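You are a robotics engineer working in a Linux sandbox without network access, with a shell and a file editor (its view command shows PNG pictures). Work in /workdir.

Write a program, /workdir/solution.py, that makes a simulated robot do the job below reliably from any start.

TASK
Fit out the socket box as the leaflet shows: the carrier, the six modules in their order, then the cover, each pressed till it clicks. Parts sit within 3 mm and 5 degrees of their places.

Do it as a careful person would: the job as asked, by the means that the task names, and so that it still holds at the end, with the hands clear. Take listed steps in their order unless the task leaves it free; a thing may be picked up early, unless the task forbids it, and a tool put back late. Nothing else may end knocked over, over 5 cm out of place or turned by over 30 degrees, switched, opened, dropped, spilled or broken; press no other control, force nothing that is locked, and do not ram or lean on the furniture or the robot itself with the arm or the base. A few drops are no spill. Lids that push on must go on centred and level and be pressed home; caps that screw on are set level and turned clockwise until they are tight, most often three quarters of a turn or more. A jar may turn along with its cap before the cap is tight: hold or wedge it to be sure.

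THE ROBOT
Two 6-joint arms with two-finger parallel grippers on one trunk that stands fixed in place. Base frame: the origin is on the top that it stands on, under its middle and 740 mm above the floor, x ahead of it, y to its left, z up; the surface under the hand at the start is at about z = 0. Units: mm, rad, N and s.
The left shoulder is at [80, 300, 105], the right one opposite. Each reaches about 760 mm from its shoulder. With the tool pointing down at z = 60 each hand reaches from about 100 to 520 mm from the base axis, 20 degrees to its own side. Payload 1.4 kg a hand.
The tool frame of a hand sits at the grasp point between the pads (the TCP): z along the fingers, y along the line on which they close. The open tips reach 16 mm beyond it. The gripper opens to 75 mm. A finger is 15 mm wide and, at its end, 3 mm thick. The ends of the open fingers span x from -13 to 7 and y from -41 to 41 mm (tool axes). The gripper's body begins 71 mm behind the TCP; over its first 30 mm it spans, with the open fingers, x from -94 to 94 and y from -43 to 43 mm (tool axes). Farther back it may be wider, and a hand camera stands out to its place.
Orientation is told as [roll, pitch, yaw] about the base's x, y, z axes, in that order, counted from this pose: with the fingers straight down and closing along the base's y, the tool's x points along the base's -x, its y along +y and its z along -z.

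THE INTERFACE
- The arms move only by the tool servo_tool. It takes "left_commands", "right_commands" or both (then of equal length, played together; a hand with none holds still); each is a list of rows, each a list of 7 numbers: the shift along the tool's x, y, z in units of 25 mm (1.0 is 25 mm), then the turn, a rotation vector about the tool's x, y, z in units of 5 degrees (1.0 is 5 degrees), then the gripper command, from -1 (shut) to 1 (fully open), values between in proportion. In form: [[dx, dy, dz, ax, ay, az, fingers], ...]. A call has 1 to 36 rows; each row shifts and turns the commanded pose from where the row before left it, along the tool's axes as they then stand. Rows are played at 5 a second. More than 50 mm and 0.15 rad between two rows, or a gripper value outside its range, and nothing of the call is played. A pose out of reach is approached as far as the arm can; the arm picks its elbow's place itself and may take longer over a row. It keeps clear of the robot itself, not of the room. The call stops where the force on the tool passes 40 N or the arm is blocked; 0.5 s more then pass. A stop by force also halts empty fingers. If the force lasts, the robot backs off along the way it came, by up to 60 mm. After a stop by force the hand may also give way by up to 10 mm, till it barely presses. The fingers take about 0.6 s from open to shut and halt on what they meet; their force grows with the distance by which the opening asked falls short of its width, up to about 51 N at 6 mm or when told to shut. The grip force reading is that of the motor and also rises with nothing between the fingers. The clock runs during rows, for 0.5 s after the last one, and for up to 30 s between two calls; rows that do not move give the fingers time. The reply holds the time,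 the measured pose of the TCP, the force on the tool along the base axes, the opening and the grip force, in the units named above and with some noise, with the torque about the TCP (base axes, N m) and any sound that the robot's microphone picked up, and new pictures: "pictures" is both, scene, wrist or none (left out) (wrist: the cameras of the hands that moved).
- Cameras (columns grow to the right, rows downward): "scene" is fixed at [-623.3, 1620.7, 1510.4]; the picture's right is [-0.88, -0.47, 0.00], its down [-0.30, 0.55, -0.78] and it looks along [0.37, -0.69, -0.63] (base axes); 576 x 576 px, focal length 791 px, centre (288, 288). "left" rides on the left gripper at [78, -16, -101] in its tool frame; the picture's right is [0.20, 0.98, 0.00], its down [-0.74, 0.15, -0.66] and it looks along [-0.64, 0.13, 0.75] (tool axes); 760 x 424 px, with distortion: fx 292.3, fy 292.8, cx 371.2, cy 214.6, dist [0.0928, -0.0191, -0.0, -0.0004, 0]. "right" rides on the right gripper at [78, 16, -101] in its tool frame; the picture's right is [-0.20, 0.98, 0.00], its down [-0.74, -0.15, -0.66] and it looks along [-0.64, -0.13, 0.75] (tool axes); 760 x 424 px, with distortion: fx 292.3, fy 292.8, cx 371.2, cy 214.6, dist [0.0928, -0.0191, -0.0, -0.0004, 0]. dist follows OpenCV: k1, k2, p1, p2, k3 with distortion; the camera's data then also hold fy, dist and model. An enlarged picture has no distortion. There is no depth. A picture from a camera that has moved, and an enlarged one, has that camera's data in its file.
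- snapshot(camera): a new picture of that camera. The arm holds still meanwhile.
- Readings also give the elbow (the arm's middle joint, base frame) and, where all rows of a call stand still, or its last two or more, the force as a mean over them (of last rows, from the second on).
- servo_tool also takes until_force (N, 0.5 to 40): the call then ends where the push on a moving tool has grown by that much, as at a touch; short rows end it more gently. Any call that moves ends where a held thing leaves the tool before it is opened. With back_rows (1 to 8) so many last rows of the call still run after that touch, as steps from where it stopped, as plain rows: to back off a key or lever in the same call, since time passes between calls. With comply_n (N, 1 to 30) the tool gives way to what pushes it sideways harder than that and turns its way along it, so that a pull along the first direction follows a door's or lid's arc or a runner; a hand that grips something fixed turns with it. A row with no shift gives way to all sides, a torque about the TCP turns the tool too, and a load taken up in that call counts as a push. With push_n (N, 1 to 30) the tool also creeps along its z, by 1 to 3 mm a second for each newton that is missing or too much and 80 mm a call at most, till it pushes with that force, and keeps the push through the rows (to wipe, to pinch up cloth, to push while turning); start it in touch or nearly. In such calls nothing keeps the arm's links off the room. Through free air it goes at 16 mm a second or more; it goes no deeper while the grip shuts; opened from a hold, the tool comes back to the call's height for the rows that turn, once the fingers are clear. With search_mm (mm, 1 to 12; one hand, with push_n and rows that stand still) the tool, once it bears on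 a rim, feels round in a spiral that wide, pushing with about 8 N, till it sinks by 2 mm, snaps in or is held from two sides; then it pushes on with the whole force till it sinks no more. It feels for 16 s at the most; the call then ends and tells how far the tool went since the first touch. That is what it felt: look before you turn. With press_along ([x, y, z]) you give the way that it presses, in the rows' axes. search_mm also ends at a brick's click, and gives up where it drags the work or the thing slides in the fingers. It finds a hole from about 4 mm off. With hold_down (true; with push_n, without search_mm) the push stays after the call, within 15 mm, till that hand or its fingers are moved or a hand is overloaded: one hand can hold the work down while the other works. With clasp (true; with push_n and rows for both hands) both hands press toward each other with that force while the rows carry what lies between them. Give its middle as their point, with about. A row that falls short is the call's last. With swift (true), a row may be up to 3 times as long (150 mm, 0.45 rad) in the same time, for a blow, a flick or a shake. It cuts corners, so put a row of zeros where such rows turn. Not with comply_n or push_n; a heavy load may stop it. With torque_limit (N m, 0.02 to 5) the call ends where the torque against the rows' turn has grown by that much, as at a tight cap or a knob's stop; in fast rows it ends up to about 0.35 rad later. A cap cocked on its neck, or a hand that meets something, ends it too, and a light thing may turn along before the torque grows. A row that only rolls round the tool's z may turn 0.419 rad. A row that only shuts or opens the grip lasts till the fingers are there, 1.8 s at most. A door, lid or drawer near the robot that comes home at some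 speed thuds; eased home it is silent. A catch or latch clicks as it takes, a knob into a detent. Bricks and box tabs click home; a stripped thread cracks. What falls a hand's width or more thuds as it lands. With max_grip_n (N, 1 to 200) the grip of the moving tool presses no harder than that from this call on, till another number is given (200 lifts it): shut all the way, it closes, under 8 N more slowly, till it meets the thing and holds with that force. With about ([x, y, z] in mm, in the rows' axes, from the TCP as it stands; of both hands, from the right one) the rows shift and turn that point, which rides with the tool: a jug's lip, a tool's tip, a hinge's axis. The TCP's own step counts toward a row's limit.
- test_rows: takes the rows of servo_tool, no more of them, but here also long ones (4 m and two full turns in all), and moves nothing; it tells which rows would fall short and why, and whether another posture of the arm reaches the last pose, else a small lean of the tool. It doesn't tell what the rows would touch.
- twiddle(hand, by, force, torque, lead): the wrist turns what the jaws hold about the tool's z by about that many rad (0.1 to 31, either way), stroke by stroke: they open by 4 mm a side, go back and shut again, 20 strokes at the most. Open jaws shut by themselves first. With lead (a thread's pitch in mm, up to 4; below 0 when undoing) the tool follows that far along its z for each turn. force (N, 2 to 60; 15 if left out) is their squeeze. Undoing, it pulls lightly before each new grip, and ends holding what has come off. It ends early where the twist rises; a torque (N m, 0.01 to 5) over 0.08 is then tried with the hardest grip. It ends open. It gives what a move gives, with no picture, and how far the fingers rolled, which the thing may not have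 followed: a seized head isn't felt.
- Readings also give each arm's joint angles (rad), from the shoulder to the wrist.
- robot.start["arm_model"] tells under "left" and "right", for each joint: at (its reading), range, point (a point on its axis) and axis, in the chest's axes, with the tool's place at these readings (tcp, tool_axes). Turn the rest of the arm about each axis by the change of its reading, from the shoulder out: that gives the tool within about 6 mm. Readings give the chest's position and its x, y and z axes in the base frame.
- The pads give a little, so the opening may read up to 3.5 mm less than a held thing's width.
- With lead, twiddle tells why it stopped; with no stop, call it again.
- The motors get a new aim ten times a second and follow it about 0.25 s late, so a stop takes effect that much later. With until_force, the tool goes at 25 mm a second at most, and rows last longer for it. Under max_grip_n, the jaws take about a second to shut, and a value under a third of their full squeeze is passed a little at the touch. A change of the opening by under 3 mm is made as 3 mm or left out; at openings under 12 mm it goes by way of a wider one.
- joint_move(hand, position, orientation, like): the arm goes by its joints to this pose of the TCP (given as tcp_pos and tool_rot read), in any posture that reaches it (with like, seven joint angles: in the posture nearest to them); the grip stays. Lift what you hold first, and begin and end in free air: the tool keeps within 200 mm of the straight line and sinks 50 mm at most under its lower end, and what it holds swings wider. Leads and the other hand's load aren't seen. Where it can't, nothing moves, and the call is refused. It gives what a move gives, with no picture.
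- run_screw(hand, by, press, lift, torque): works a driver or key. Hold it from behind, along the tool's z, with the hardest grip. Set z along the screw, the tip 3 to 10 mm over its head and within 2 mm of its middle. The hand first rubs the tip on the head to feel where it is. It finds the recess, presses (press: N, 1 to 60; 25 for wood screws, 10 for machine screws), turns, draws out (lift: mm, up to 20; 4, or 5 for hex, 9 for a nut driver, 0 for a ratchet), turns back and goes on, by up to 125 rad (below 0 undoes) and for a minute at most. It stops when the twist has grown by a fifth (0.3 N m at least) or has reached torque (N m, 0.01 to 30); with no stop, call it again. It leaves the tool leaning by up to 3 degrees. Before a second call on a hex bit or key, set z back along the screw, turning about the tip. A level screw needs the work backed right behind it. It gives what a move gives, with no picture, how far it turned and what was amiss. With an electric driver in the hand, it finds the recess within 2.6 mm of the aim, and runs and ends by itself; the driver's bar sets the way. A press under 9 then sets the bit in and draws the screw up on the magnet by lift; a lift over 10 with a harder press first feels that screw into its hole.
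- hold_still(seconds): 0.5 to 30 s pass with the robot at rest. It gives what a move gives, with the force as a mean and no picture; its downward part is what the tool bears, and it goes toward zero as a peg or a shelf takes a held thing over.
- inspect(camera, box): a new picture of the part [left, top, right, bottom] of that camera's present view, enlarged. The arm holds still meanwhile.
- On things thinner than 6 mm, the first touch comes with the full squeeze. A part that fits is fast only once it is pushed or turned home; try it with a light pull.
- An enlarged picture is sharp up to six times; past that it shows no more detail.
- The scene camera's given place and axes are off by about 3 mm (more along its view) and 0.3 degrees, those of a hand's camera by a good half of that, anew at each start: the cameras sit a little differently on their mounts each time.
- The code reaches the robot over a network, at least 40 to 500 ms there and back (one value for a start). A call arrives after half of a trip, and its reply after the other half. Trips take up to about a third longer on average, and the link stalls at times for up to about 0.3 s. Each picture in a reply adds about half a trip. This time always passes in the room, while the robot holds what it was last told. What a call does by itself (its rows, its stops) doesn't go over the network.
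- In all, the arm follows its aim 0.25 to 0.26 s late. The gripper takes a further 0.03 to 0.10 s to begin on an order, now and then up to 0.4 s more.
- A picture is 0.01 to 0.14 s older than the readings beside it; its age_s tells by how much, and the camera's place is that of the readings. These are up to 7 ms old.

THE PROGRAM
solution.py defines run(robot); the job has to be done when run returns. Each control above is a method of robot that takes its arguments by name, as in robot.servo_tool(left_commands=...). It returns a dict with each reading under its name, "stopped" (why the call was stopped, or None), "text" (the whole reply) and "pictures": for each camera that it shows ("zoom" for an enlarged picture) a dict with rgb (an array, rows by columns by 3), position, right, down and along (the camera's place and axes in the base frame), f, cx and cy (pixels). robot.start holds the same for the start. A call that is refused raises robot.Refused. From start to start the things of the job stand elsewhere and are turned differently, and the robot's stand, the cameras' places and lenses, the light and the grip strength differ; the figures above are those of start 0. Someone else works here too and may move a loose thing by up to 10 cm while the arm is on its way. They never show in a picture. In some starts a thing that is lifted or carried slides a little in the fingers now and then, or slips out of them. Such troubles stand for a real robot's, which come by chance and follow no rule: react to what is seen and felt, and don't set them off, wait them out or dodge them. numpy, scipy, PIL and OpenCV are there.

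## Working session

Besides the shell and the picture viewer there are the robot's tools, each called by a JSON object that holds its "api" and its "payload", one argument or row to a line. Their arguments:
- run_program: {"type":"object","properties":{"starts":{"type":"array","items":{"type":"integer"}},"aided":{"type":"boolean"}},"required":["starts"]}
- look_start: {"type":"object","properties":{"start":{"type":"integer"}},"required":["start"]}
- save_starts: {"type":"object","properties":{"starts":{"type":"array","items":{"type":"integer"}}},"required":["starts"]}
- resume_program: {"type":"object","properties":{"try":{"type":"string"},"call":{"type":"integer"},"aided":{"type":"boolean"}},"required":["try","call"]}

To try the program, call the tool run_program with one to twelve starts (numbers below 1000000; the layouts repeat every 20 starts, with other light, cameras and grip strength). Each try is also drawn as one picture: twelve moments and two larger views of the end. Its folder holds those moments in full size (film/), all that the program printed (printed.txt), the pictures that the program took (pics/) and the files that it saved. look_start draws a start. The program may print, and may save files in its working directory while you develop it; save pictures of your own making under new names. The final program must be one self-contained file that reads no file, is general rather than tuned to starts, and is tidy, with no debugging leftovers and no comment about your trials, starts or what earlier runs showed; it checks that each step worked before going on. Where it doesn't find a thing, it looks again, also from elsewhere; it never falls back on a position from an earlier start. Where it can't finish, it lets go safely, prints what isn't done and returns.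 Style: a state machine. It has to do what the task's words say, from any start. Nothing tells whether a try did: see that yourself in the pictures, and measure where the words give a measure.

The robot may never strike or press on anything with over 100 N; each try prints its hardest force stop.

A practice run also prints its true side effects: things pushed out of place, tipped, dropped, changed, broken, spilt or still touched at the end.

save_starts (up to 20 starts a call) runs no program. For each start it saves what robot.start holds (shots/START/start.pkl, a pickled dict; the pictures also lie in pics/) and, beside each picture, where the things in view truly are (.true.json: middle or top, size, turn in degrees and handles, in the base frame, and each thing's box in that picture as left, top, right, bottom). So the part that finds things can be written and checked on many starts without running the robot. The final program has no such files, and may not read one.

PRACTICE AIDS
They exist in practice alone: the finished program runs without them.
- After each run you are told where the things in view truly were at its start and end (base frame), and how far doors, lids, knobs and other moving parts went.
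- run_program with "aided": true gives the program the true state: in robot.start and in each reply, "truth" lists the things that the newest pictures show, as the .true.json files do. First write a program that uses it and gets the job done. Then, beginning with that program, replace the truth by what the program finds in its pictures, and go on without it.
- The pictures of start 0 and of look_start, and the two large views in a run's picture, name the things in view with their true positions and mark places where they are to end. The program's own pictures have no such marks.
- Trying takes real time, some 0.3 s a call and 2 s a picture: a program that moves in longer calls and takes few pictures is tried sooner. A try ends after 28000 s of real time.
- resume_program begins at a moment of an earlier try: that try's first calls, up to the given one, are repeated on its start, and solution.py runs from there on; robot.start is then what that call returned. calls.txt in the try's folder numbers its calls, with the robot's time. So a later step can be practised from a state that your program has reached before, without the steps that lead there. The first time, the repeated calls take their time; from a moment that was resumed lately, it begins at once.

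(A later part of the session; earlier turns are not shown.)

```bash
cd /workdir && cat src/p2*.py src/p3*.py
```

```text
# ---------------------------------------------------------------- pictures and edge fitting

def sample(image, pixels, border=cv2.BORDER_REPLICATE):
    """The image read between its pixels, at an array of (column, row) pairs."""
    grid = np.asarray(pixels, np.float32)
    values = cv2.remap(image, grid.reshape(len(grid), -1, 2), None, cv2.INTER_LINEAR, borderMode=border)
    return values.reshape(grid.shape[:-1] + image.shape[2:])


def edge_field(image, blocked):
    """Edge strength (0 to 1) times the cosine and sine of twice the edge's angle."""
    log = np.log(image + 20)
    gx, gy = cv2.Sobel(log, -1, 1, 0) / 8, cv2.Sobel(log, -1, 0, 1) / 8
    xx, yy, xy = (gx * gx).sum(2), (gy * gy).sum(2), (gx * gy).sum(2)
    field = np.dstack([yy - xx, -2 * xy]) / (xx + yy + 0.05 ** 2)[..., None]
    field[cv2.dilate(blocked, np.ones((3, 3), np.uint8)) > 0] = 0
    return field


def doubled(tangents):
    angle = 2 * np.arctan2(tangents[:, 1], tangents[:, 0])
    return np.c_[np.cos(angle), np.sin(angle)].astype(np.float32)


class View:
    """A picture, its lens, the camera's pose, the pixels that are blocked and the shapes that may screen others."""

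    def __init__(self, rgb, focal, centre, radial, camera):
        self.image = cv2.GaussianBlur(rgb.astype(np.float32), (0, 0), 0.7)
        self.focal, self.centre, self.radial = np.array(focal), np.array(centre), radial
        self.camera = camera
        self.size = np.array(rgb.shape[1::-1])
        self.blocked = np.zeros(rgb.shape[:2], np.uint8)
        self.wood = np.median(self.image[::8, ::8].reshape(-1, 3), axis=0)
        self.arm = self.joints = self.behind_fingers = None
        self.screens = []

    @classmethod
    def of(cls, picture):
        u, _, vt = np.linalg.svd(np.c_[picture['right'], picture['down'], picture['along']])
        return cls(picture['rgb'], (picture['f'], picture.get('fy', picture['f'])),
                   (picture['cx'] - 0.5, picture['cy'] - 0.5), picture.get('dist', (0, 0))[:2],
                   pose(u @ vt, picture['position']))

    def project(self, points):
        """Pixels of points given in the camera's axes."""
        flat = points[..., :2] / np.maximum(points[..., 2:], 1)
        r2 = np.minimum((flat * flat).sum(-1, keepdims=True), 3)
        return self.centre + self.focal * flat * (1 + self.radial[0] * r2 + self.radial[1] * r2 * r2)

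    def pixels(self, points):
        return self.project(carry(inverse(self.camera), points))

    def rays(self, pixels):
        flat = bent = (pixels - self.centre) / self.focal
        for _ in range(6 if self.radial[0] else 0):
            r2 = (flat * flat).sum(-1, keepdims=True)
            flat = bent / (1 + self.radial[0] * r2 + self.radial[1] * r2 * r2)
        return np.concatenate([flat, np.ones_like(flat[..., :1])], -1)

    def shows(self, pixels):
        inside = ((pixels > 3) & (pixels < self.size - 4)).all(-1)
        column, row = pixels[inside].round().astype(int).T
        inside[inside] = self.blocked[row, column] == 0
        return inside

    def screened(self, placed, points):
        """Which points of a thing at that pose lie behind one of the screens."""
        hidden = np.zeros(len(points), bool)
        for shape, at in self.screens:
            hidden |= shape.hides(carry(inverse(at) @ placed, points), carry(inverse(at), self.camera[:3, 3]))
        return hidden

    def grain(self, point):
        """About how many mm a pixel covers at that point."""
        return max(carry(inverse(self.camera), point)[2], 30) / self.focal[0]

    def block(self, hulls, margin):
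        """Blocks what lies behind convex things, each given by its corners."""
        for corners in hulls:
            local = carry(inverse(self.camera), corners)
            spread = np.linspace(local[:, None], local, 5).reshape(-1, 3)
            grown = (spread[:, None] + CORNERS * margin).reshape(-1, 3)
            grown = grown[grown[:, 2] > 0.5 * length(grown[:, :2])]
            if len(grown):
                cv2.fillConvexPoly(self.blocked, cv2.convexHull(self.project(grown).astype(np.int32)), 1)

    def balance(self, tint):
        """Takes the wood to be of this tint, and as light as most of the picture."""
        free = self.image[::6, ::6][self.blocked[::6, ::6] == 0]
        if len(free):
            self.wood = tint / tint.mean() * np.percentile(free.mean(1), 60)

    def share_shown(self, shape, placed):
        points = carry(inverse(self.camera) @ placed, shape.points[::3])
        return (self.shows(self.project(points)) & (points[:, 2] > 20)).mean()

    def patch(self, point, radius, grain):
        """The surroundings of a point, as a camera aimed at it would see them."""
        offset = carry(inverse(self.camera), point)
        aim = turn(unit(np.cross(EZ, offset)) * np.arccos(unit(offset)[2]))
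        half, focal = int(radius / grain), length(offset) / grain
        steps = np.arange(-half, half + 1) / focal
        rays = np.dstack([*np.meshgrid(steps, steps), np.ones((2 * half + 1,) * 2)]) @ aim.T
        source = self.project(rays * 1000)
        shrink = grain / self.grain(point)
        image = cv2.GaussianBlur(self.image, (0, 0), 0.4 * shrink) if shrink > 1.5 else self.image
        out = View(sample(image, source), (focal, focal), (half, half), (0, 0), self.camera @ pose(aim))
        out.blocked, out.wood = (~self.shows(source)).astype(np.uint8), self.wood
        return out


class Fit:
    """A shape's pose as seen in a view, with how well and how much of it was seen."""

    def __init__(self, view, shape, placed, prior, reaches, spots=True):
        self.view, self.shape = view, shape
        weight = np.diag(np.asarray(prior, float) ** -2) if np.ndim(prior) == 1 else prior
        grain = view.grain(carry(placed, shape.centre))
        self.pose = placed
        for reach in reaches:
            reach = max(reach / grain, 0.9)
            self.match(reach)
            for _ in range(3):
                misses, jacobian = self.misses()
                trust = 0.3 * self.strength / (misses ** 2 + (0.5 * reach) ** 2)
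                self.information = jacobian.T @ (jacobian * trust[:, None])
                pull = jacobian.T @ (trust * misses) + weight @ step_between(placed, self.pose, shape.centre)
                self.pose = nudged(self.pose, -np.linalg.solve(self.information + weight, pull), shape.centre)
        support = self.strength * np.exp(-0.5 * (self.misses()[0] / reach) ** 2)
        self.edges = float(support.sum() / (len(support) + 3))
        self.paint = self.paint_match() if spots and shape.spots else 1.0
        self.merit = self.edges * (0.3 + 0.7 * self.paint)
        self.score = self.merit * ramp(self.seen, -0.1, 0.6)

    def match(self, reach):
        """Finds the picture's edge next to each visible point of the shape's edges."""
        view, shape = self.view, self.shape
        local = inverse(view.camera) @ self.pose
        open_to_eye = ~shape.hides(shape.points, inverse(local)[:3, 3])
        points = carry(local, shape.points)
        seen = open_to_eye & (points[:, 2] > 20) & view.shows(view.project(points)) & ~view.screened(self.pose, shape.points)
        self.seen = seen.sum() / max(open_to_eye.sum(), 1)
        self.points, self.index, points = shape.points[seen], np.nonzero(seen)[0], points[seen]
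        self.strength, self.planes = np.zeros(0), np.zeros((0, 3))
        if not seen.any():
            return
        pixels = view.project(points)
        tangents = view.project(points + shape.tangents[seen] @ local[:3, :3].T) - pixels
        normals = unit(tangents) @ [[0, 1], [-1, 0]]
        offsets = np.arange(-int(2.5 * reach + 2), int(2.5 * reach + 2) + 1)
        grid = (pixels[:, None, None] + offsets[:, None, None] * normals[:, None, None]
                + np.linspace(-1, 1, 5)[:, None] * tangents[:, None, None])
        profile = sample(view.image, grid).mean(2)
        slope, offsets = length(profile[:, 2:] - profile[:, :-2]) / 2, offsets[1:-1]
        contrast = slope / (profile[:, 1:-1].mean(2) + 20)
        strength = contrast / (contrast + 0.04) * (contrast > 0.008)
        peak = np.pad((slope[:, 1:-1] >= slope[:, 2:]) & (slope[:, 1:-1] > slope[:, :-2]), ((0, 0), (1, 1)))
        merit = peak * strength * np.exp(-0.5 * (offsets / reach) ** 2)
        rows, best = np.arange(len(pixels)), np.clip(merit.argmax(1), 1, len(offsets) - 2)
        before, at, after = (slope[rows, best + k] for k in (-1, 0, 1))
        fine = np.clip(0.5 * (before - after) / np.minimum(before - 2 * at + after, -1e-6), -0.5, 0.5)
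        found = pixels + (offsets[best] + fine)[:, None] * normals
        planes = unit(np.cross(view.rays(found), view.rays(found + unit(tangents))))
        per_pixel = np.abs((planes * (view.rays(found + normals) - view.rays(found))).sum(1)) * points[:, 2]
        self.planes = planes / np.maximum(per_pixel, 1e-3)[:, None]
        self.strength = np.where(merit[rows, best] > 0, strength[rows, best], 0)

    def misses(self):
        """Distances in pixels from the matched edges, and how a nudge changes them."""
        local = inverse(self.view.camera) @ self.pose
        normals = self.planes @ local[:3, :3]
        return ((carry(local, self.points) * self.planes).sum(1),
                np.c_[normals, np.cross(self.points - self.shape.centre, normals)])

    def weight(self):
        """How firmly the fit pins the pose down, given that the camera's own pose is a little off."""
        local = inverse(self.view.camera) @ self.pose
        back, lever = local[:3, :3].T, carry(local, self.shape.centre)
        spread = np.block([[back, -back @ np.cross(np.eye(3), lever)], [np.zeros((3, 3)), back]])
        shake = np.repeat([0.7, 0.003] if self.view.arm else [4.0, 0.006], 3)
        own = np.linalg.inv(0.1 * self.information + np.diag([1e-4] * 3 + [4] * 3))
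        return np.linalg.inv(own + spread * shake ** 2 @ spread.T)

    def paint_match(self):
        """How well the visible spots show their paints; the worst paint counts the most."""
        shape = self.shape
        pixels = self.view.pixels(carry(self.pose, shape.spot_points))
        eye = carry(inverse(self.pose), self.view.camera[:3, 3])
        seen = self.view.shows(pixels) & ~shape.hides(shape.spot_points, eye) & ~self.view.screened(self.pose, shape.spot_points)
        if not seen.any():
            return 0.7
        paints = shape.spot_paints[seen]
        shown = paint_shares(sample(self.view.image, pixels[seen]), self.view.wood)[np.arange(len(paints)), paints]
        return float(0.5 * shown.mean() + 0.5 * min(shown[paints == p].mean() for p in set(paints)))


def ramp(value, low, high):
    return np.clip((value - low) / (high - low), 0, 1)


def paint_shares(rgb, wood):
    """How much each colour looks like each of the paints, judged against the table's wood."""
    log = np.log((rgb + 8) / (wood + 8)).astype(np.float32)
    a, b, light = log[..., 0] - log[..., 1], log[..., 1] - log[..., 2], log.mean(-1)
    red = ramp(a - np.maximum(b, 0), 0.15, 0.3) * ramp(b, 0.18, 0.08)
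    yellow = ramp(b - 0.8 * a, 0.11, 0.2) * ramp(a + 0.1 * light, -0.2, -0.1)
    green = ramp(a + 0.1 * light, -0.12, -0.22) * ramp(b - 0.5 * a, 0.02, 0.11)
    blue = ramp(b, -0.2, -0.27) * ramp(a, 0.1, 0)
    orange = ramp(a - 0.3 * b, 0.12, 0.25) * ramp(b, -0.07, 0.02)
    plain, grey = 1 - np.maximum.reduce([red, yellow, green, blue]), ramp(b, -0.06, -0.11)
    dark = plain * np.maximum(ramp(light, -0.5, -0.9), grey * ramp(light, 0.25, 0))
    white = plain * ramp(light, -0.8, -0.3) * (0.4 + 0.6 * grey * ramp(light, -0.3, 0.15))
    return np.stack([dark, white, red, yellow, green, blue, orange], -1)


def slide(view, shape, guesses, radius, grain, keep):
    """Slides each guess over the picture; gives the best few, each where it fits best."""
    middle = carry(guesses[0], shape.centre)
    depth = length(middle - view.camera[:3, 3])
    extent = shape.radius * min(1.8, depth / max(depth - 0.7 * shape.radius, 1))
    patch = view.patch(middle, extent + radius, grain)
    maps = np.dstack([edge_field(patch.image, patch.blocked),
                      paint_shares(patch.image, patch.wood) * (patch.blocked == 0)[..., None]])
    span = int(radius / grain)
    maps = np.pad(cv2.GaussianBlur(maps, (0, 0), 1.3).transpose(2, 0, 1), ((0, 0), (span, span), (span, span)))
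    windows = np.lib.stride_tricks.sliding_window_view(maps, (2 * span + 1,) * 2, (1, 2))[..., ::2, ::2]
    thin = slice(None, None, max(1, len(shape.points) // 160))
    points, tangents = shape.points[thin], shape.tangents[thin]

    def shown(model_points, local):
        pixels = patch.project(carry(local, model_points))
        open_to_eye = ~shape.hides(model_points, inverse(local)[:3, 3])
        seen = open_to_eye & ((pixels > 0) & (pixels < patch.size - 1)).all(1)
        return seen, pixels[seen], max(open_to_eye.sum(), 1)

    found = []
    for guess in guesses:
        local = inverse(patch.camera) @ guess
        seen, pixels, count = shown(points, local)
        angles = doubled(patch.project(carry(local, points[seen] + tangents[seen])) - pixels)
        column, row = pixels.round().astype(int).T
        score = np.einsum('nc,cnij->ij', angles, windows[:2, row, column]) / count
        seen, pixels, count = shown(shape.spot_points, local)
        column, row = pixels.round().astype(int).T
        score += 0.4 * windows[2 + shape.spot_paints[seen], row, column].sum(0) / max(count, 20)
        down, right = (np.array(np.unravel_index(score.argmax(), score.shape)) * 2 - span) / patch.focal
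        found.append((score.max(), patch.camera @ pose(turn((-down, right, 0))) @ local))
    found.sort(key=lambda entry: -entry[0])
    return [placed for _, placed in found[:keep]]


# ---------------------------------------------------------------- the arms' geometry

# Joint angles here count from the pose with the upper arm upright and the rest pointing
# ahead, about z, y, y, y, z and x, and are alike for both arms.
SHOULDER, UPPER_ARM = np.array([20.0, 0, 105]), np.array([0, 0, 264.0])
FOREARM, WRIST = np.array([245.0, 0, 60]), np.array([74.0, 0, 0])
FLANGE = pose([[0, 0, 1], [0, 1, 0], [-1, 0, 0]], (166.3, 0, -44))
JOINT_LOW = np.array([-2.58, -1.536, -1.25, -1.536, -1.4, -2.059])
JOINT_HIGH = np.array([2.58, 2.059, 1.484, 1.536, 1.4, 2.059])
FULL_OPEN, TIP, PAD = 75.0, 16.0, np.array([1.0, 0, 11])

# How far off an arm may be: its joints' zeros, their sag, the camera's mount, the arm's foot.
ARM_SPREADS = np.r_[0.015, 0.015, 0.015, 0.05, 0.05, 0.05, [0.005] * 3, [1.5] * 3, [0.003] * 3, [20] * 3, 0.01, 0.01, 0.001]

# Balls (x, z, radius) that fill a finger, and balls (x, y, z, radius) round the rest of the hand.
FINGER_BALLS = np.array([(5.5, 14.5, 1.5), (-3.5, 14.5, 1.5), (4, 4, 3), (-6, 4, 3), (-14, 4, 3),
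                         (3, -8, 5), (-12, -8, 5), (-25, -8, 5), (0, -24, 10), (-18, -24, 10),
                         (-35, -24, 10), (-2, -45, 14), (-28, -45, 14), (-54, -45, 14), (-84, -60, 13)])
HAND_BALLS = np.array([(-82, 30, -74, 17), (-82, -30, -74, 17), (0, 30, -72, 17), (0, -30, -72, 17),
                       (-80, 0, -92, 21), (-44, 0, -95, 36), (-44, 0, -130, 36), (-44, 0, -166, 48),
                       (20, 10, -115, 14), (50, 13, -115, 14), (84, 17, -108, 21)], float)


def finger_hulls(width):
    """The corners of the two fingers, in tool axes."""
    outline = [(7, 16, 3), (-5, 16, 3), (8, -12, 8), (-34, -12, 8), (9, -45, 21), (9, -76, 21), (-94, -58, 21)]
    return [np.array([(x, side * (width / 2 + depth), z) for x, z, thick in outline for depth in (0, thick)])
            for side in (1, -1)]


def body_hull():
    return (-42, 0, -86) + CORNERS * (52, 44, 15)


def to_segment(points, a, b):
    """Distances of points (n, k, 3) from the segments a to b (n, 3)."""
    way, offsets = (b - a)[:, None], points - a[:, None]
    share = np.clip((offsets * way).sum(-1) / (way * way).sum(-1), 0, 1)
    return length(offsets - share[..., None] * way)


class Obstacles:
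    """Blocks, each a pose and its half sizes, and a floor below which all is solid."""

    def __init__(self, blocks, floor):
        self.blocks, self.floor = blocks, floor

    def gaps(self, points):
        """How far each point of each set lies from the floor or a block near it."""
        points = points.astype(np.float32)
        gaps, low, high = points[..., 2] - self.floor, points.min(1) - 90, points.max(1) + 90
        for placed, half in self.blocks:
            reach = np.abs(placed[:3, :3]) @ half
            near = ((placed[:3, 3] + reach > low) & (placed[:3, 3] - reach < high)).all(1)
            out = np.abs(carry(inverse(placed).astype(np.float32), points[near])) - np.float32(half)
            x, y, z = out[..., 0], out[..., 1], out[..., 2]
            outside = np.sqrt(np.maximum(x, 0) ** 2 + np.maximum(y, 0) ** 2 + np.maximum(z, 0) ** 2)
            gaps[near] = np.minimum(gaps[near], outside + np.minimum(np.maximum(np.maximum(x, y), z), 0))
        return gaps


class Chain:
    """One arm's kinematics. The joints as read differ from the true ones by the calibration."""

    def __init__(self, side):
        self.side = side
        self.sign = 1 if side == 'left' else -1
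        self.base = np.array([60.0, 300.0 * self.sign, 0.0])
        self.calibration = np.zeros(len(ARM_SPREADS))

    def frames(self, q):
        """The shoulder, elbow, wrist pitch and wrist points, the last link's axes and the tool."""
        heading = turns(2, q[..., 0])
        upper, fore, last = (heading @ turns(1, q[..., 1:k].sum(-1)) for k in (2, 3, 4))
        shoulder = self.base + heading @ SHOULDER
        elbow = shoulder + upper @ UPPER_ARM
        pitch = elbow + fore @ FOREARM
        wrist = pitch + last @ WRIST
        tool = pose(last @ turns(2, q[..., 4]) @ turns(0, q[..., 5]), wrist) @ FLANGE
        return shoulder, elbow, pitch, wrist, last, tool

    def forward(self, q):
        return self.frames(q)[-1]

    def backward(self, tool):
        """The joints for a tool pose; not a number where it is out of reach."""
        flange = tool @ inverse(FLANGE)
        wrist = flange[..., :3, 3] - self.base
        heading = np.arctan2(wrist[..., 1], wrist[..., 0])
        M = turns(2, -heading) @ flange[..., :3, :3]
        pitch = np.arctan2(-M[..., 2, 0], M[..., 0, 0])
        pitch = np.where(pitch < -np.pi / 2, pitch + 2 * np.pi, pitch)
        out = length(wrist[..., :2]) - SHOULDER[0] - WRIST[0] * np.cos(pitch)
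        up = wrist[..., 2] - SHOULDER[2] + WRIST[0] * np.sin(pitch)
        a, b, c = UPPER_ARM[2], length(FOREARM), np.hypot(out, up)
        cosine = (a * a + c * c - b * b) / (2 * a * c)
        upper = np.arctan2(out, up) - np.arccos(np.where(np.abs(cosine) < 1, cosine, np.nan))
        fore = np.arctan2(out - a * np.sin(upper), up - a * np.cos(upper)) - np.arctan2(FOREARM[0], FOREARM[2])
        fore = np.where(fore < -np.pi, fore + 2 * np.pi, fore)
        return np.stack([heading, upper, fore - upper, pitch - fore, np.arcsin(np.clip(M[..., 1, 0], -1, 1)),
                         np.arctan2(-M[..., 1, 2], M[..., 1, 1])], -1)

    def offsets(self, q, calibration):
        """True less read joint angles: a fixed part, and a sag that grows with the overhang."""
        shoulder, elbow, pitch, _, _, tool = self.frames(q)
        ahead = turns(2, q[..., 0])[..., 0]
        hand = carry(tool, np.array([-40.0, 0, -110]))
        levers = [((mass - joint) * ahead).sum(-1) / 250
                  for mass, joint in (((hand + pitch + elbow) / 3, shoulder), ((hand + pitch) / 2, elbow), (hand, pitch))]
        zero = np.zeros(q.shape[:-1])
        return calibration[:6] + np.stack([zero, *(c * v for c, v in zip(calibration[6:9], levers)), zero, zero], -1)

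    def tool_at(self, q, calibration=None):
        """Where the tool truly is when the joints read q."""
        calibration = self.calibration if calibration is None else calibration
        footing = nudged(np.eye(4), calibration[15:], self.base)
        return footing @ self.forward(q + self.offsets(q, calibration))

    def joints_for(self, tool):
        """What the joints read when the tool truly is at that pose."""
        footing = nudged(np.eye(4), self.calibration[15:], self.base)
        q = self.backward(inverse(footing) @ tool)
        return q - self.offsets(q - self.offsets(q, self.calibration), self.calibration)

    @staticmethod
    def slack(q):
        """The least angle left to a joint's limit."""
        return np.nan_to_num(np.minimum(q - JOINT_LOW, JOINT_HIGH - q).min(-1), nan=-1)

    def hand_balls(self, width, load=None):
        x, z, radius = FINGER_BALLS.T
        balls = [np.c_[x, side * (width / 2 + np.minimum(radius, 12)), z, radius] for side in (1, -1)]
        balls.append(HAND_BALLS * (1, -self.sign, 1, 1))
        return np.vstack(balls if load is None else balls + [load])

    def clearance(self, q, obstacles, width, load=None, wary=0.0):
        """The least gap of the arm, the hand and its load to the room and the arm itself.

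        The warier, the less a gap counts that lies far from the fingertips.
        """
        shoulder, elbow, pitch, wrist, last, _ = self.frames(q + self.offsets(q, self.calibration))
        hand = self.hand_balls(width, load)
        points = carry(self.tool_at(q), hand[:, :3])
        links = np.stack([wrist + 40 * last[..., 2], pitch, 0.67 * pitch + 0.33 * elbow,
                          0.33 * pitch + 0.67 * elbow, elbow, (elbow + shoulder) / 2], 1)
        gaps = obstacles.gaps(np.concatenate([points, links], 1)) - np.r_[hand[:, 3], 48, 48, 40, 40, 55, 50]
        bulky = np.nonzero((hand[:, 3] > 12) | (np.arange(len(hand)) >= 2 * len(FINGER_BALLS)))[0]
        for a, b, radius in ((shoulder, elbow, 36), (self.base + 0 * shoulder, shoulder, 50)):
            gaps[:, bulky] = np.minimum(gaps[:, bulky], to_segment(points[:, bulky], a, b) - hand[bulky, 3] - radius)
        camera = 2 * len(FINGER_BALLS) + len(HAND_BALLS) - 1
        gaps[:, camera] = np.minimum(gaps[:, camera], to_segment(points[:, None, camera], elbow, pitch)[:, 0] - 45)
        remote = np.r_[np.minimum(np.hypot(hand[:, 0], hand[:, 2] - TIP) / 150, 1), np.ones(6)]
        return (gaps / (1 + wary * remote)).min(1)

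    def jacobian(self, q, point):
        """How a point of the tool shifts, and how the tool turns, with each joint (base axes)."""
        tools = self.tool_at(np.vstack([q, q + 1e-4 * np.eye(6)]))
        spins = turn_of(tools[1:, :3, :3] @ tools[0, :3, :3].T)
        return np.c_[carry(tools[1:], point) - carry(tools[0], point), spins].T / 1e-4

    def between(self, a, b, stride):
        """Joint angles from a to b, so spaced that no part of the hand moves farther than the stride."""
        sweep = carry(self.forward(np.linspace(a, b, 5)), np.array([(0, 0, 30), (100, 0, -100), (-100, 0, -70)]))
        steps = length(np.diff(sweep, axis=0)).max() * 4 / stride
        return np.linspace(a, b, int(steps) + 2)

    def route(self, start, goal, obstacles, width, load, rng):
        """Joint angles to pass on a clear way from start to goal, or None."""
        ends = self.clearance(np.array([start, goal]), obstacles, width, load)
        tips = self.forward(np.array([start, goal]))[:, :3, 3]

        def shortfall(a, b, wanted):
            path = self.between(a, b, 14)
            away = length(self.forward(path)[:, None, :3, 3] - tips)
            needed = np.minimum(wanted, (ends - 2 + 0.12 * away).min(1))
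            return (needed - self.clearance(path, obstacles, width, load)).max()

        def raised(q, amount):
            lift = rng.uniform(0, 1, 3) * amount
            via = q + (0, -lift[0], lift[0] * rng.uniform(-0.5, 1.2) - 0.6 * lift[1], 0.6 * lift[1], 0, 0)
            return np.clip(via + rng.normal(size=6) * 0.25 * lift[2], JOINT_LOW + 0.08, JOINT_HIGH - 0.08)

        for wanted, tries in ((25, 40), (15, 60), (7, 150)):
            if shortfall(start, goal, wanted) <= 0:
                return [goal]
            heads, tails = [start], [goal]
            for k in range(tries):
                amount, share = 0.25 + 1.0 * k / tries, rng.uniform(0, 0.6)
                head, tail = raised(start + share * (goal - start), amount), raised(goal + share * (start - goal), amount)
                if shortfall(start, head, wanted) <= 0:
                    heads.append(head)
                    for via in tails[:1] + tails[:0:-1][:4]:
                        if shortfall(head, via, wanted) <= 0:
                            return [head, via, goal]
                if shortfall(tail, goal, wanted) <= 0:
                    tails.append(tail)
                    for via in heads[:1] + heads[:0:-1][:4]:
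                        if shortfall(via, tail, wanted) <= 0:
                            return [via, tail, goal]
        return None
```

```bash
cd /workdir && cat src/p4*.py src/p6*.py
```

```text
# ---------------------------------------------------------------- finding things

def prior_along(frame, placed, sigmas):
    """A fit's prior, given as spreads along and about the axes of a frame."""
    axes = np.kron(np.eye(2), frame[:3, :3].T @ placed[:3, :3])
    return axes.T @ np.diag(np.asarray(sigmas, float) ** -2) @ axes


def about_middle(shape, middle, rotations):
    return [pose(rotation, middle - rotation @ shape.centre) for rotation in rotations]


def seek(view, shape, guesses, radius, sigmas, keep=3, frame=np.eye(4)):
    """Fits of the shape within the radius of the guesses, the best first."""
    grain = 1.0 if shape.radius < 60 else 1.3 if shape.radius < 200 else 2.5
    reaches = [3 * grain, 2 * grain, 1.2 * grain, 0.7 * grain, 0.4 * grain]
    fits = [Fit(view, shape, start, prior_along(frame, start, sigmas), reaches)
            for start in slide(view, shape, guesses, radius, grain, keep)]
    return sorted(fits, key=lambda fit: -fit.score)


def seek_near(view, shape, placed, radius, swing, sigmas):
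    """Seeks a shape whose turn about the upright is known to within the swing."""
    step = 2.5 / shape.radius
    angles = np.arange(-int(swing / step), int(swing / step) + 1) * step
    guesses = about_middle(shape, carry(placed, shape.centre), turns(2, angles) @ placed[:3, :3])
    return seek(view, shape, guesses, radius, sigmas, 3 if swing else 1)[0]


def track(view, shape, placed, radius, swing, sigmas, frame=np.eye(4)):
    """Fits a shape that is likely still where it was, or else has been pushed a little."""
    def fit_from(start):
        return Fit(view, shape, start, prior_along(frame, start, sigmas), (3, 2, 1.3, 0.8, 0.5))

    steady = fit_from(placed)
    if not radius:
        return steady
    found = seek_near(view, shape, placed, radius, swing, (radius, radius, 5, 0.05, 0.05, 0.1)).pose
    spin = turn_of(found[:3, :3] @ placed[:3, :3].T)[2]
    eye, old, new = view.camera[:3, 3], carry(placed, shape.centre), carry(found, shape.centre)
    level = eye + (new - eye) * (old - eye)[2] / min((new - eye)[2], -1)
    pushed = fit_from(about_middle(shape, level, [turns(2, spin) @ placed[:3, :3]])[0])
    return pushed if pushed.edges > steady.edges + 0.05 else steady


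def seek_module(view, part, middle, radius, leaning=True):
    """Seeks a module that may lie in any way."""
    guesses = about_middle(part.shape, middle, part.attitudes(leaning))
    return seek(view, part.shape, guesses, radius, (25, 25, 10, 0.25, 0.25, 0.3), 10 if leaning else 6)


def in_fingers(view, part, tool, grasp):
    """Fits of a held part: one as it was last seen to sit, and the best one if it may have slid."""
    placed, sigmas = tool @ inverse(grasp), (4, 2, 3, 0.03, 0.15, 0.03)
    steady = Fit(view, part.shape, placed, np.repeat([0.01, 0.0002], 3), (0.8, 0.5))
    fit = Fit(view, part.shape, placed, prior_along(tool, placed, sigmas), (3, 2, 1.3, 0.8, 0.5))
    for step, count in ((2 if part.frame else 6, 3), (3 if part.frame else 8, 11)):
        swings = sorted(np.arange(-count, count + 1) * step * DEG, key=abs)
        guesses = [nudged(tool, np.r_[0, 0, 0, swing * EY], PAD) @ inverse(grasp) for swing in swings]
        slid = seek(view, part.shape, guesses, 3 * count, sigmas, 3, tool)[0]
        fit = slid if slid.merit > fit.merit + 0.04 else fit
        if max(fit.merit, steady.merit) > 0.5:
            break
    return steady, fit


def fused(fits):
    """The pose on which several fits of one thing agree best."""
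    first, centre, weights = fits[0].pose, fits[0].shape.centre, [fit.weight() for fit in fits]
    pull = sum(weight @ step_between(first, fit.pose, centre) for weight, fit in zip(weights, fits))
    return nudged(first, np.linalg.solve(sum(weights), pull), centre)


def pins_across(views, placed):
    """Whether a socket's two pin holes lie along its y, where they should lie along its x."""
    darkness = np.zeros(2)
    for view, (k, axis) in product(views, enumerate((EX, EY))):
        eye = carry(inverse(placed), view.camera[:3, 3])
        for hole in (BOWL_FLOOR * EZ + side * 9.5 * axis for side in (1, -1)):
            mouth = hole + (eye - hole) * (CAP_TOP - BOWL_FLOOR) / (eye[2] - BOWL_FLOOR)
            ring = turns(2, np.arange(8) * np.pi / 4) @ EX
            pixels = view.pixels(carry(placed, np.vstack([hole + ring, hole + 4.5 * ring])))
            if eye[2] > 60 and length(mouth[:2]) < 18 and view.shows(pixels).all():
                light = np.log(sample(view.image, pixels).max(1) + 10)
                darkness[k] += np.median(light[8:]) - np.median(light[:8])
    return darkness[1] > darkness[0] + 0.1


def best_views(views, shape, placed, count):
    """The views that show the most of a shape, and from nearest."""
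    middle = carry(placed, shape.centre)
    merits = [view.share_shown(shape, placed) ** 2 * unit(view.camera[:3, 3] - middle)[2] / (view.grain(middle) + 0.3)
              for view in views]
    return [views[k] for k in np.argsort(merits)[::-1][:count] if merits[k] > 0.02]


class TopMap:
    """Edges and paints of several views, laid together on the level plane at one height."""

    CELL, CORNER, CELLS = 2.5, np.array([-20.0, -760.0]), (280, 620)

    def __init__(self, views, height):
        self.height = height
        xs, ys = (self.CORNER[k] + self.CELL * np.arange(self.CELLS[k]) for k in (0, 1))
        self.points = points = np.dstack([*np.meshgrid(xs, ys), np.full(self.CELLS[::-1], height)]).astype(np.float32)
        self.in_reach = (np.hypot(points[..., 0] - 60, np.abs(points[..., 1]) - 300) < 540) & (points[..., 0] > 105)
        total = np.zeros(self.CELLS[::-1] + (2 + len(PAINTS),), np.float32)
        weights = np.full(self.CELLS[::-1], 0.004, np.float32)
        for view in views:
            local = carry(inverse(view.camera).astype(np.float32), points)
            pixels, steep = view.project(local), (view.camera[2, 3] - height) / length(local)
            seen = view.shows(pixels) & (local[..., 2] > 20) & (steep > 0.33)
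            if seen.any():
                left, top, wide, high = cv2.boundingRect(seen.astype(np.uint8))
                window = np.s_[top:top + high, left:left + wide]
                fine = cv2.GaussianBlur(view.image, (0, 0), 0.3 * self.CELL / view.grain(points[seen].mean(0)))
                image = sample(fine, pixels[window])
                weight = (seen * (steep / (np.abs(local[..., 2]) / view.focal[0] + 0.3)) ** 3)[window]
                layers = np.dstack([edge_field(image, (~seen[window]).astype(np.uint8)), paint_shares(image, view.wood)])
                total[window] += layers * weight[..., None]
                weights[window] += weight
        self.layers = total / weights[..., None]

    def peaks(self, score, count, apart):
        """Indices and places of the highest peaks."""
        score, out = score.copy(), []
        for _ in range(count):
            row, column = np.unravel_index(score.argmax(), score.shape)
            out.append(((row, column), self.CORNER + self.CELL * np.array([column, row])))
            cv2.circle(score, (int(column), int(row)), int(apart / self.CELL), -9, -1)
        return out

    def blobs(self, paint, count):
        """The middles of the strongest blobs of a paint."""
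        layer = np.ascontiguousarray(self.layers[..., 2 + PAINTS.index(paint)])
        score = (cv2.GaussianBlur(layer, (0, 0), 3.5) - cv2.GaussianBlur(layer, (0, 0), 12)) * self.in_reach
        return [np.r_[place, self.height] for index, place in self.peaks(score, count, 30) if score[index] > 0.02]

    def within(self, point, radius):
        return length(self.points[..., :2] - point[:2]) < radius

    def places(self, shape, level, yaws, count, zone=1):
        """Likely poses of a level shape whose edges at that level lie in this map's plane."""
        chosen = (np.abs(shape.points[:, 2] - level) < 6) & (np.abs(shape.tangents[:, 2]) < 0.95)
        spots = shape.spot_points[np.abs(shape.spot_points[:, 2] - level) < 6]
        channels = [0, 1] + ([2 + shape.spot_paints[0]] if len(spots) else [])
        half = int(shape.radius / self.CELL) + 2
        layers = cv2.GaussianBlur(np.ascontiguousarray(self.layers[..., channels]), (0, 0), 1.0)
        layers = np.pad(layers, ((half, half), (half, half), (0, 0)))
        scores = []
        for rotation in turns(2, yaws):
            template = np.zeros((2 * half + 1, 2 * half + 1, len(channels)), np.float32)
            column, row, _ = (shape.points[chosen] @ rotation.T / self.CELL + half).round().astype(int).T
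            np.add.at(template[..., :2], (row, column), doubled(shape.tangents[chosen] @ rotation.T) / len(row))
            if len(spots):
                column, row, _ = (spots @ rotation.T / self.CELL + half).round().astype(int).T
                template[row, column, 2] = 0.3 / len(row)
            scores.append(cv2.matchTemplate(layers, template, cv2.TM_CCORR))
        best = np.argmax(scores, axis=0)
        return [flat_pose(*place, self.height - level, yaws[best[index]])
                for index, place in self.peaks(np.max(scores, axis=0) * zone, count, 20)]


def best_of(fits):
    return max((fit for fit in fits if fit is not None), key=lambda fit: fit.score, default=None)


def find_level(views, top_map, shape, level, yaws, sigmas, count=3):
    """The best fit of a flat-lying shape anywhere in the map."""
    return best_of(seek_near(view, shape, placed, 12, 2.5 * DEG, sigmas)
                   for placed in top_map.places(shape, level, yaws, count) for view in best_views(views, shape, placed, 2))


def find_box(view, shape):
    """The best fit of the box in one view, either way round."""
    return best_of(seek_near(view, shape, placed @ flat_pose(0, 0, 0, end), 25, 4 * DEG, (30, 30, 12, 0.05, 0.05, 0.1))
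                   for placed in TopMap([view], RIM).places(shape, RIM, np.arange(0, 180, 3) * DEG, 2) for end in (0, np.pi))


def right_way_round(views, shape, placed):
    """The box's pose or that with its ends swapped: the orange gland and the label tell which."""
    ends, votes = [placed, placed @ HALF_TURN], 0
    for view in best_views(views, shape, placed, 6):
        near = seek_near(view, shape, placed, 60, 6 * DEG, (30, 30, 15, 0.06, 0.06, 0.1)).pose
        fits = [Fit(view, shape, near @ inverse(placed) @ end, (2, 2, 2, 0.02, 0.02, 0.02), (1.5, 1)) for end in ends]
        if best_of(fits).edges > 0.45:
            votes += fits[0].paint - fits[1].paint + 5 * (fits[0].edges - fits[1].edges)
    return ends[int(votes < 0)]


def find_leaflet(views, shape):
    """The leaflet's pose: its foot gives the line it stands on, its panels where along that line."""
    top_map = TopMap(views, 2)
    foot = find_level(views, top_map, shape, 2, np.arange(-140, -40, 2) * DEG, (20, 20, 5, 0.02, 0.02, 0.05))
    if foot is None or foot.edges < 0.4:
        return None
    found = flat_pose(*foot.pose[:2, 3], 0, yaw_of(foot.pose))
    fits = []
    for panels in range(-2, 3):
        placed = found @ shift(100.3 * panels)
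        own = [seek_near(view, shape, placed, 25, 0, (20, 20, 5, 0.02, 0.02, 0.03))
               for view in best_views(views, shape, found, 5)]
        fits.append((sum(fit.seen * (fit.edges - 0.3) for fit in own), placed))
    return max(fits, key=lambda entry: entry[0])[1]


def candidates(views, part, height, taken):
    """Poses at which the views may show a loose part at about that height, the likeliest first, away from the places taken."""
    shape, top_map, found, taken = part.shape, TopMap(views, height), [], list(taken)
    if part.frame:
        for placed in top_map.places(shape, 2 * shape.half[2], np.arange(0, 180, 3) * DEG, 3, top_map.in_reach):
            fit = best_of(seek_near(view, shape, placed, 12, 2.5 * DEG, (20, 20, 7, 0.08, 0.06, 0.1))
                          for view in best_views(views, shape, placed, 2))
            found += [(fit.score, fit.pose)] if fit else []
    else:
        for middle in top_map.blobs(part.paint, 4) + (top_map.blobs('dark', 4) if part.paint == 'white' else []):
            chosen = best_views(views, shape, pose(position=middle - shape.centre), 3)
            for fit in seek_module(chosen[0], part, middle, 28, False)[:2] if chosen else []:
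                others = [seek_near(view, shape, fit.pose, 20, 0, (20, 20, 7, 0.05, 0.05, 0.05)).score for view in chosen[1:]]
                found.append(((fit.score + max(others, default=0.3)) / 2, fit.pose))
            if found and max(merit for merit, _ in found) > 0.62:
                break
    for _, placed in sorted(found, key=lambda entry: -entry[0]):
        middle = carry(placed, shape.centre)
        if all(length(middle - place) > 22 for place in taken):
            taken.append(middle)
            yield placed


def recognise(views, part, guess):
    """A loose part's pose in enlarged views of its place, and how well it fits them (0 to 1)."""
    shape, best = part.shape, (0, guess)
    for view in views:
        starts = ([seek_near(view, shape, guess, 20, 4 * DEG, (20, 20, 10, 0.2, 0.1, 0.1))] if part.frame else
                  seek_module(view, part, carry(guess, shape.centre), 25)[:4])
        for start in starts:
            fits = [seek_near(other, shape, start.pose, 8, 0, (6, 6, 6, 0.1, 0.1, 0.1)) for other in views]
            placed = fused(fits)
            merit = np.mean([Fit(other, shape, placed, (1.5, 1.5, 1.5, 0.01, 0.01, 0.01), (2, 1.3, 0.8, 0.6)).score for other in views])
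            if merit > best[0]:
                best = merit, placed
    merit, placed = best
    return merit, placed @ flat_pose(0, 0, 0, np.pi / 2 if part.socket and pins_across(views, placed) else 0)


class Calibration:
    """Works out the box's pose and the arms' errors from all sightings of the box."""

    def __init__(self, arms, box):
        self.arms, self.sightings = arms, []
        self.place = np.r_[box[:2, 3], 0, yaw_of(box)]

    @property
    def box(self):
        return flat_pose(*self.place)

    def add(self, fit):
        view, whiten = fit.view, np.linalg.cholesky(fit.weight()).T
        self.sightings.append((view.arm, view.joints, view.camera, inverse(view.camera) @ fit.pose, fit.shape.centre, whiten))

    def misses(self, values):
        """The sightings' misses, and how far the start poses lie from where they were read."""
        box, out = flat_pose(*values[:4]), []
        for arm, calibration in zip([*self.arms, None], [*np.split(values[4:], 2), None]):
            own = [sighting[1:] for sighting in self.sightings if sighting[0] is arm]
            if own:
                joints, cameras, seen, centres, whiten = (np.array(column) for column in zip(*own))
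                if arm:
                    cameras = nudged(arm.tool_at(joints, calibration), calibration[9:15]) @ arm.given_mount
                out.append((whiten @ step_between(cameras @ seen, box, centres[0])[..., None])[..., 0])
            if arm:
                out.append(step_between(arm.forward(arm.home), arm.tool_at(arm.home, calibration)) * np.repeat([0.4, 0], 3))
        return np.vstack(out)

    def solve(self):
        values = np.concatenate([self.place] + [arm.calibration for arm in self.arms])
        weights = np.r_[0, 0, 0.1, 0, ARM_SPREADS ** -2, ARM_SPREADS ** -2]
        for tolerance in (30, 10, 5, 4):
            misses = self.misses(values)
            trust = np.repeat(1 / (1 + (length(misses) / tolerance) ** 2), 6)
            jacobian = np.array([(self.misses(values + step) - misses).ravel() for step in np.eye(len(values)) * 1e-5]).T / 1e-5
            values = values - np.linalg.solve(jacobian.T @ (jacobian * trust[:, None]) + np.diag(weights + 1e-6),
                                              jacobian.T @ (trust * misses.ravel()) + weights * values)
        self.place = values[:4]
        for arm, calibration in zip(self.arms, np.split(values[4:], 2)):
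            arm.calibration = calibration


# ---------------------------------------------------------------- what stands on the table

class Room:
    """Where the things are, as far as seen."""

    STANDS = [(shift(5, 0, 300), np.array([62.0, 62, 300])),
              *((shift(60, side * 300, 5), np.array([40.0, 104, 10])) for side in (1, -1))]

    def __init__(self, arms):
        self.arms, self.parts = arms, parts_in_order()
        self.box_shape, self.leaflet_shape = box_shape(), leaflet_shape()
        self.box, self.box_height, self.box_lost = None, 0, False
        self.leaflet, self.boards = None, []

    @property
    def loose(self):
        """The parts that are known to lie about."""
        held = [arm.held for arm in self.arms]
        return [part for part in self.parts if part.pose is not None and not part.fitted and part not in held]

    @property
    def next_part(self):
        return next((part for part in self.parts if not part.fitted), None)

    def assembly(self):
        """The shape of the box with what has been fitted to it."""
        shape = Shape()
        shape.add(self.box_shape, np.zeros(3))
        shape.spots = self.box_shape.spots
        for part in self.parts:
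            if part.fitted:
                shape.add(part.shape, part.seat[:3, 3])
        return shape.finish(3)

    def box_blocks(self):
        blocks = [(shift(z=PLATE_TOP / 2), (140, 60, PLATE_TOP / 2)), (shift(z=RIM / 2), (105, 30, RIM / 2)),
                  (shift(-117, 0, 38), (13, 12, 12))]
        blocks += [part.block(part.seat) for part in self.parts if part.fitted]
        return [(self.box @ placed, np.array(half, float)) for placed, half in blocks]

    def standing_blocks(self, without=()):
        """All that rises above the table and the boards."""
        if self.leaflet is None:
            return self.STANDS + [(shift(300, 0, 0), np.array([400.0, 900, 85])), (shift(630, 0, 150), np.array([130.0, 500, 150]))]
        leaflet = [(self.leaflet @ SHEET @ shift(0, 150, -20), np.array([220.0, 163, 27])),
                   (self.leaflet @ shift(0, 40, 80), np.array([212.0, 65, 80]))]
        return self.STANDS + self.box_blocks() + leaflet + [part.block(part.pose) for part in self.loose if part not in without]

    def obstacles(self, arm, without=(), floor=0, planning=False):
        """What that arm can run into, leaving out the parts named."""
        blocks = self.standing_blocks(without) + [(placed @ shift(*shape.centre), shape.half) for placed, shape in self.boards]
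        other = self.arms[arm is self.arms[0]]
        shoulder, elbow, pitch, wrist, _, tool = other.frames(other.parked if planning else other.q)
        hand = carry(tool, other.hand_balls(FULL_OPEN)[:, :3])
        for points in (np.array([other.base, shoulder, elbow]), np.array([elbow, pitch, wrist]), hand):
            low, high = points.min(0) - 55, points.max(0) + 55
            blocks.append((shift(*(low + high) / 2), (high - low) / 2))
        return Obstacles(blocks, floor)

    def level(self, points):
        """The height of the flat top under each point; not a number near an edge or off the known table."""
        flats = [(placed, shape.half[:2], BOARD_TOP) for placed, shape in self.boards] + [(self.leaflet, (210, 96), np.nan)]
        known = [carry(placed, CORNERS * (*half, 0)) for placed, half, _ in flats]
        known += [carry(placed, CORNERS * half) for placed, half in self.STANDS + self.box_blocks()]
        sides = ConvexHull(np.vstack(known)[:, :2]).equations
        height = np.where((points[..., :2] @ sides[:, :2].T + sides[:, 2]).max(-1) < -10, 0.0, np.nan)
        for placed, half, top in flats:
            beyond = (np.abs(carry(inverse(placed), points)[..., :2]) - half).max(-1)
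            height = np.where(beyond < -12, top, np.where(beyond < 12, np.nan, height))
        return height

    def update_views(self, views):
        """Gives the hand cameras' views their poses by the newest calibration."""
        for view in views:
            if view.arm:
                view.camera = view.arm.tool_at(view.joints) @ view.arm.mount

    def block_fixed(self, views, box):
        hulls = [carry(placed, CORNERS * half) for placed, half in self.STANDS + (self.box_blocks() if box else [])]
        hulls.append(carry(self.leaflet @ SHEET, (0, 152.5, 0) + CORNERS * (210, 152.5, 1)))
        for view in views:
            view.block(hulls, 3)

    def block_nearer(self, view, part):
        """Blocks what stands between the camera and a part."""
        eye, hulls = view.camera[:3, 3], []
        for other in self.loose:
            if other is not part and length(other.middle - eye) < length(part.middle - eye):
                hulls += other.shape.hulls(other.pose)
        view.block(hulls, 0.5)

    def find_boards(self, views):
        """Finds the boards on which the frames and the modules were laid out."""
        top_map, self.boards = TopMap(views, BOARD_TOP), []
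        for shape, frames in ((board_shape(125, 110), True), (board_shape(110, 100), False)):
            middles = [part.middle for part in self.loose if part.frame == frames]
            zone, found = top_map.within(np.mean(middles or [self.box[:3, 3]], axis=0), 110), []
            for placed in top_map.places(shape, BOARD_TOP, np.arange(0, 180, 2) * DEG, 8, zone):
                fits = [seek_near(view, shape, placed, 10, 0, (10, 10, 2, 0.01, 0.01, 0.04))
                        for view in best_views(views, shape, placed, 4)]
                if fits:
                    placed = fused(fits)
                    merits = [Fit(fit.view, shape, placed, (2, 2, 1, 0.005, 0.005, 0.005), (2, 1)).edges for fit in fits]
                    found.append((np.mean(merits), flat_pose(*placed[:2, 3], 0, yaw_of(placed))))
            if found:
                self.boards.append((max(found, key=lambda entry: entry[0])[1], shape))
```

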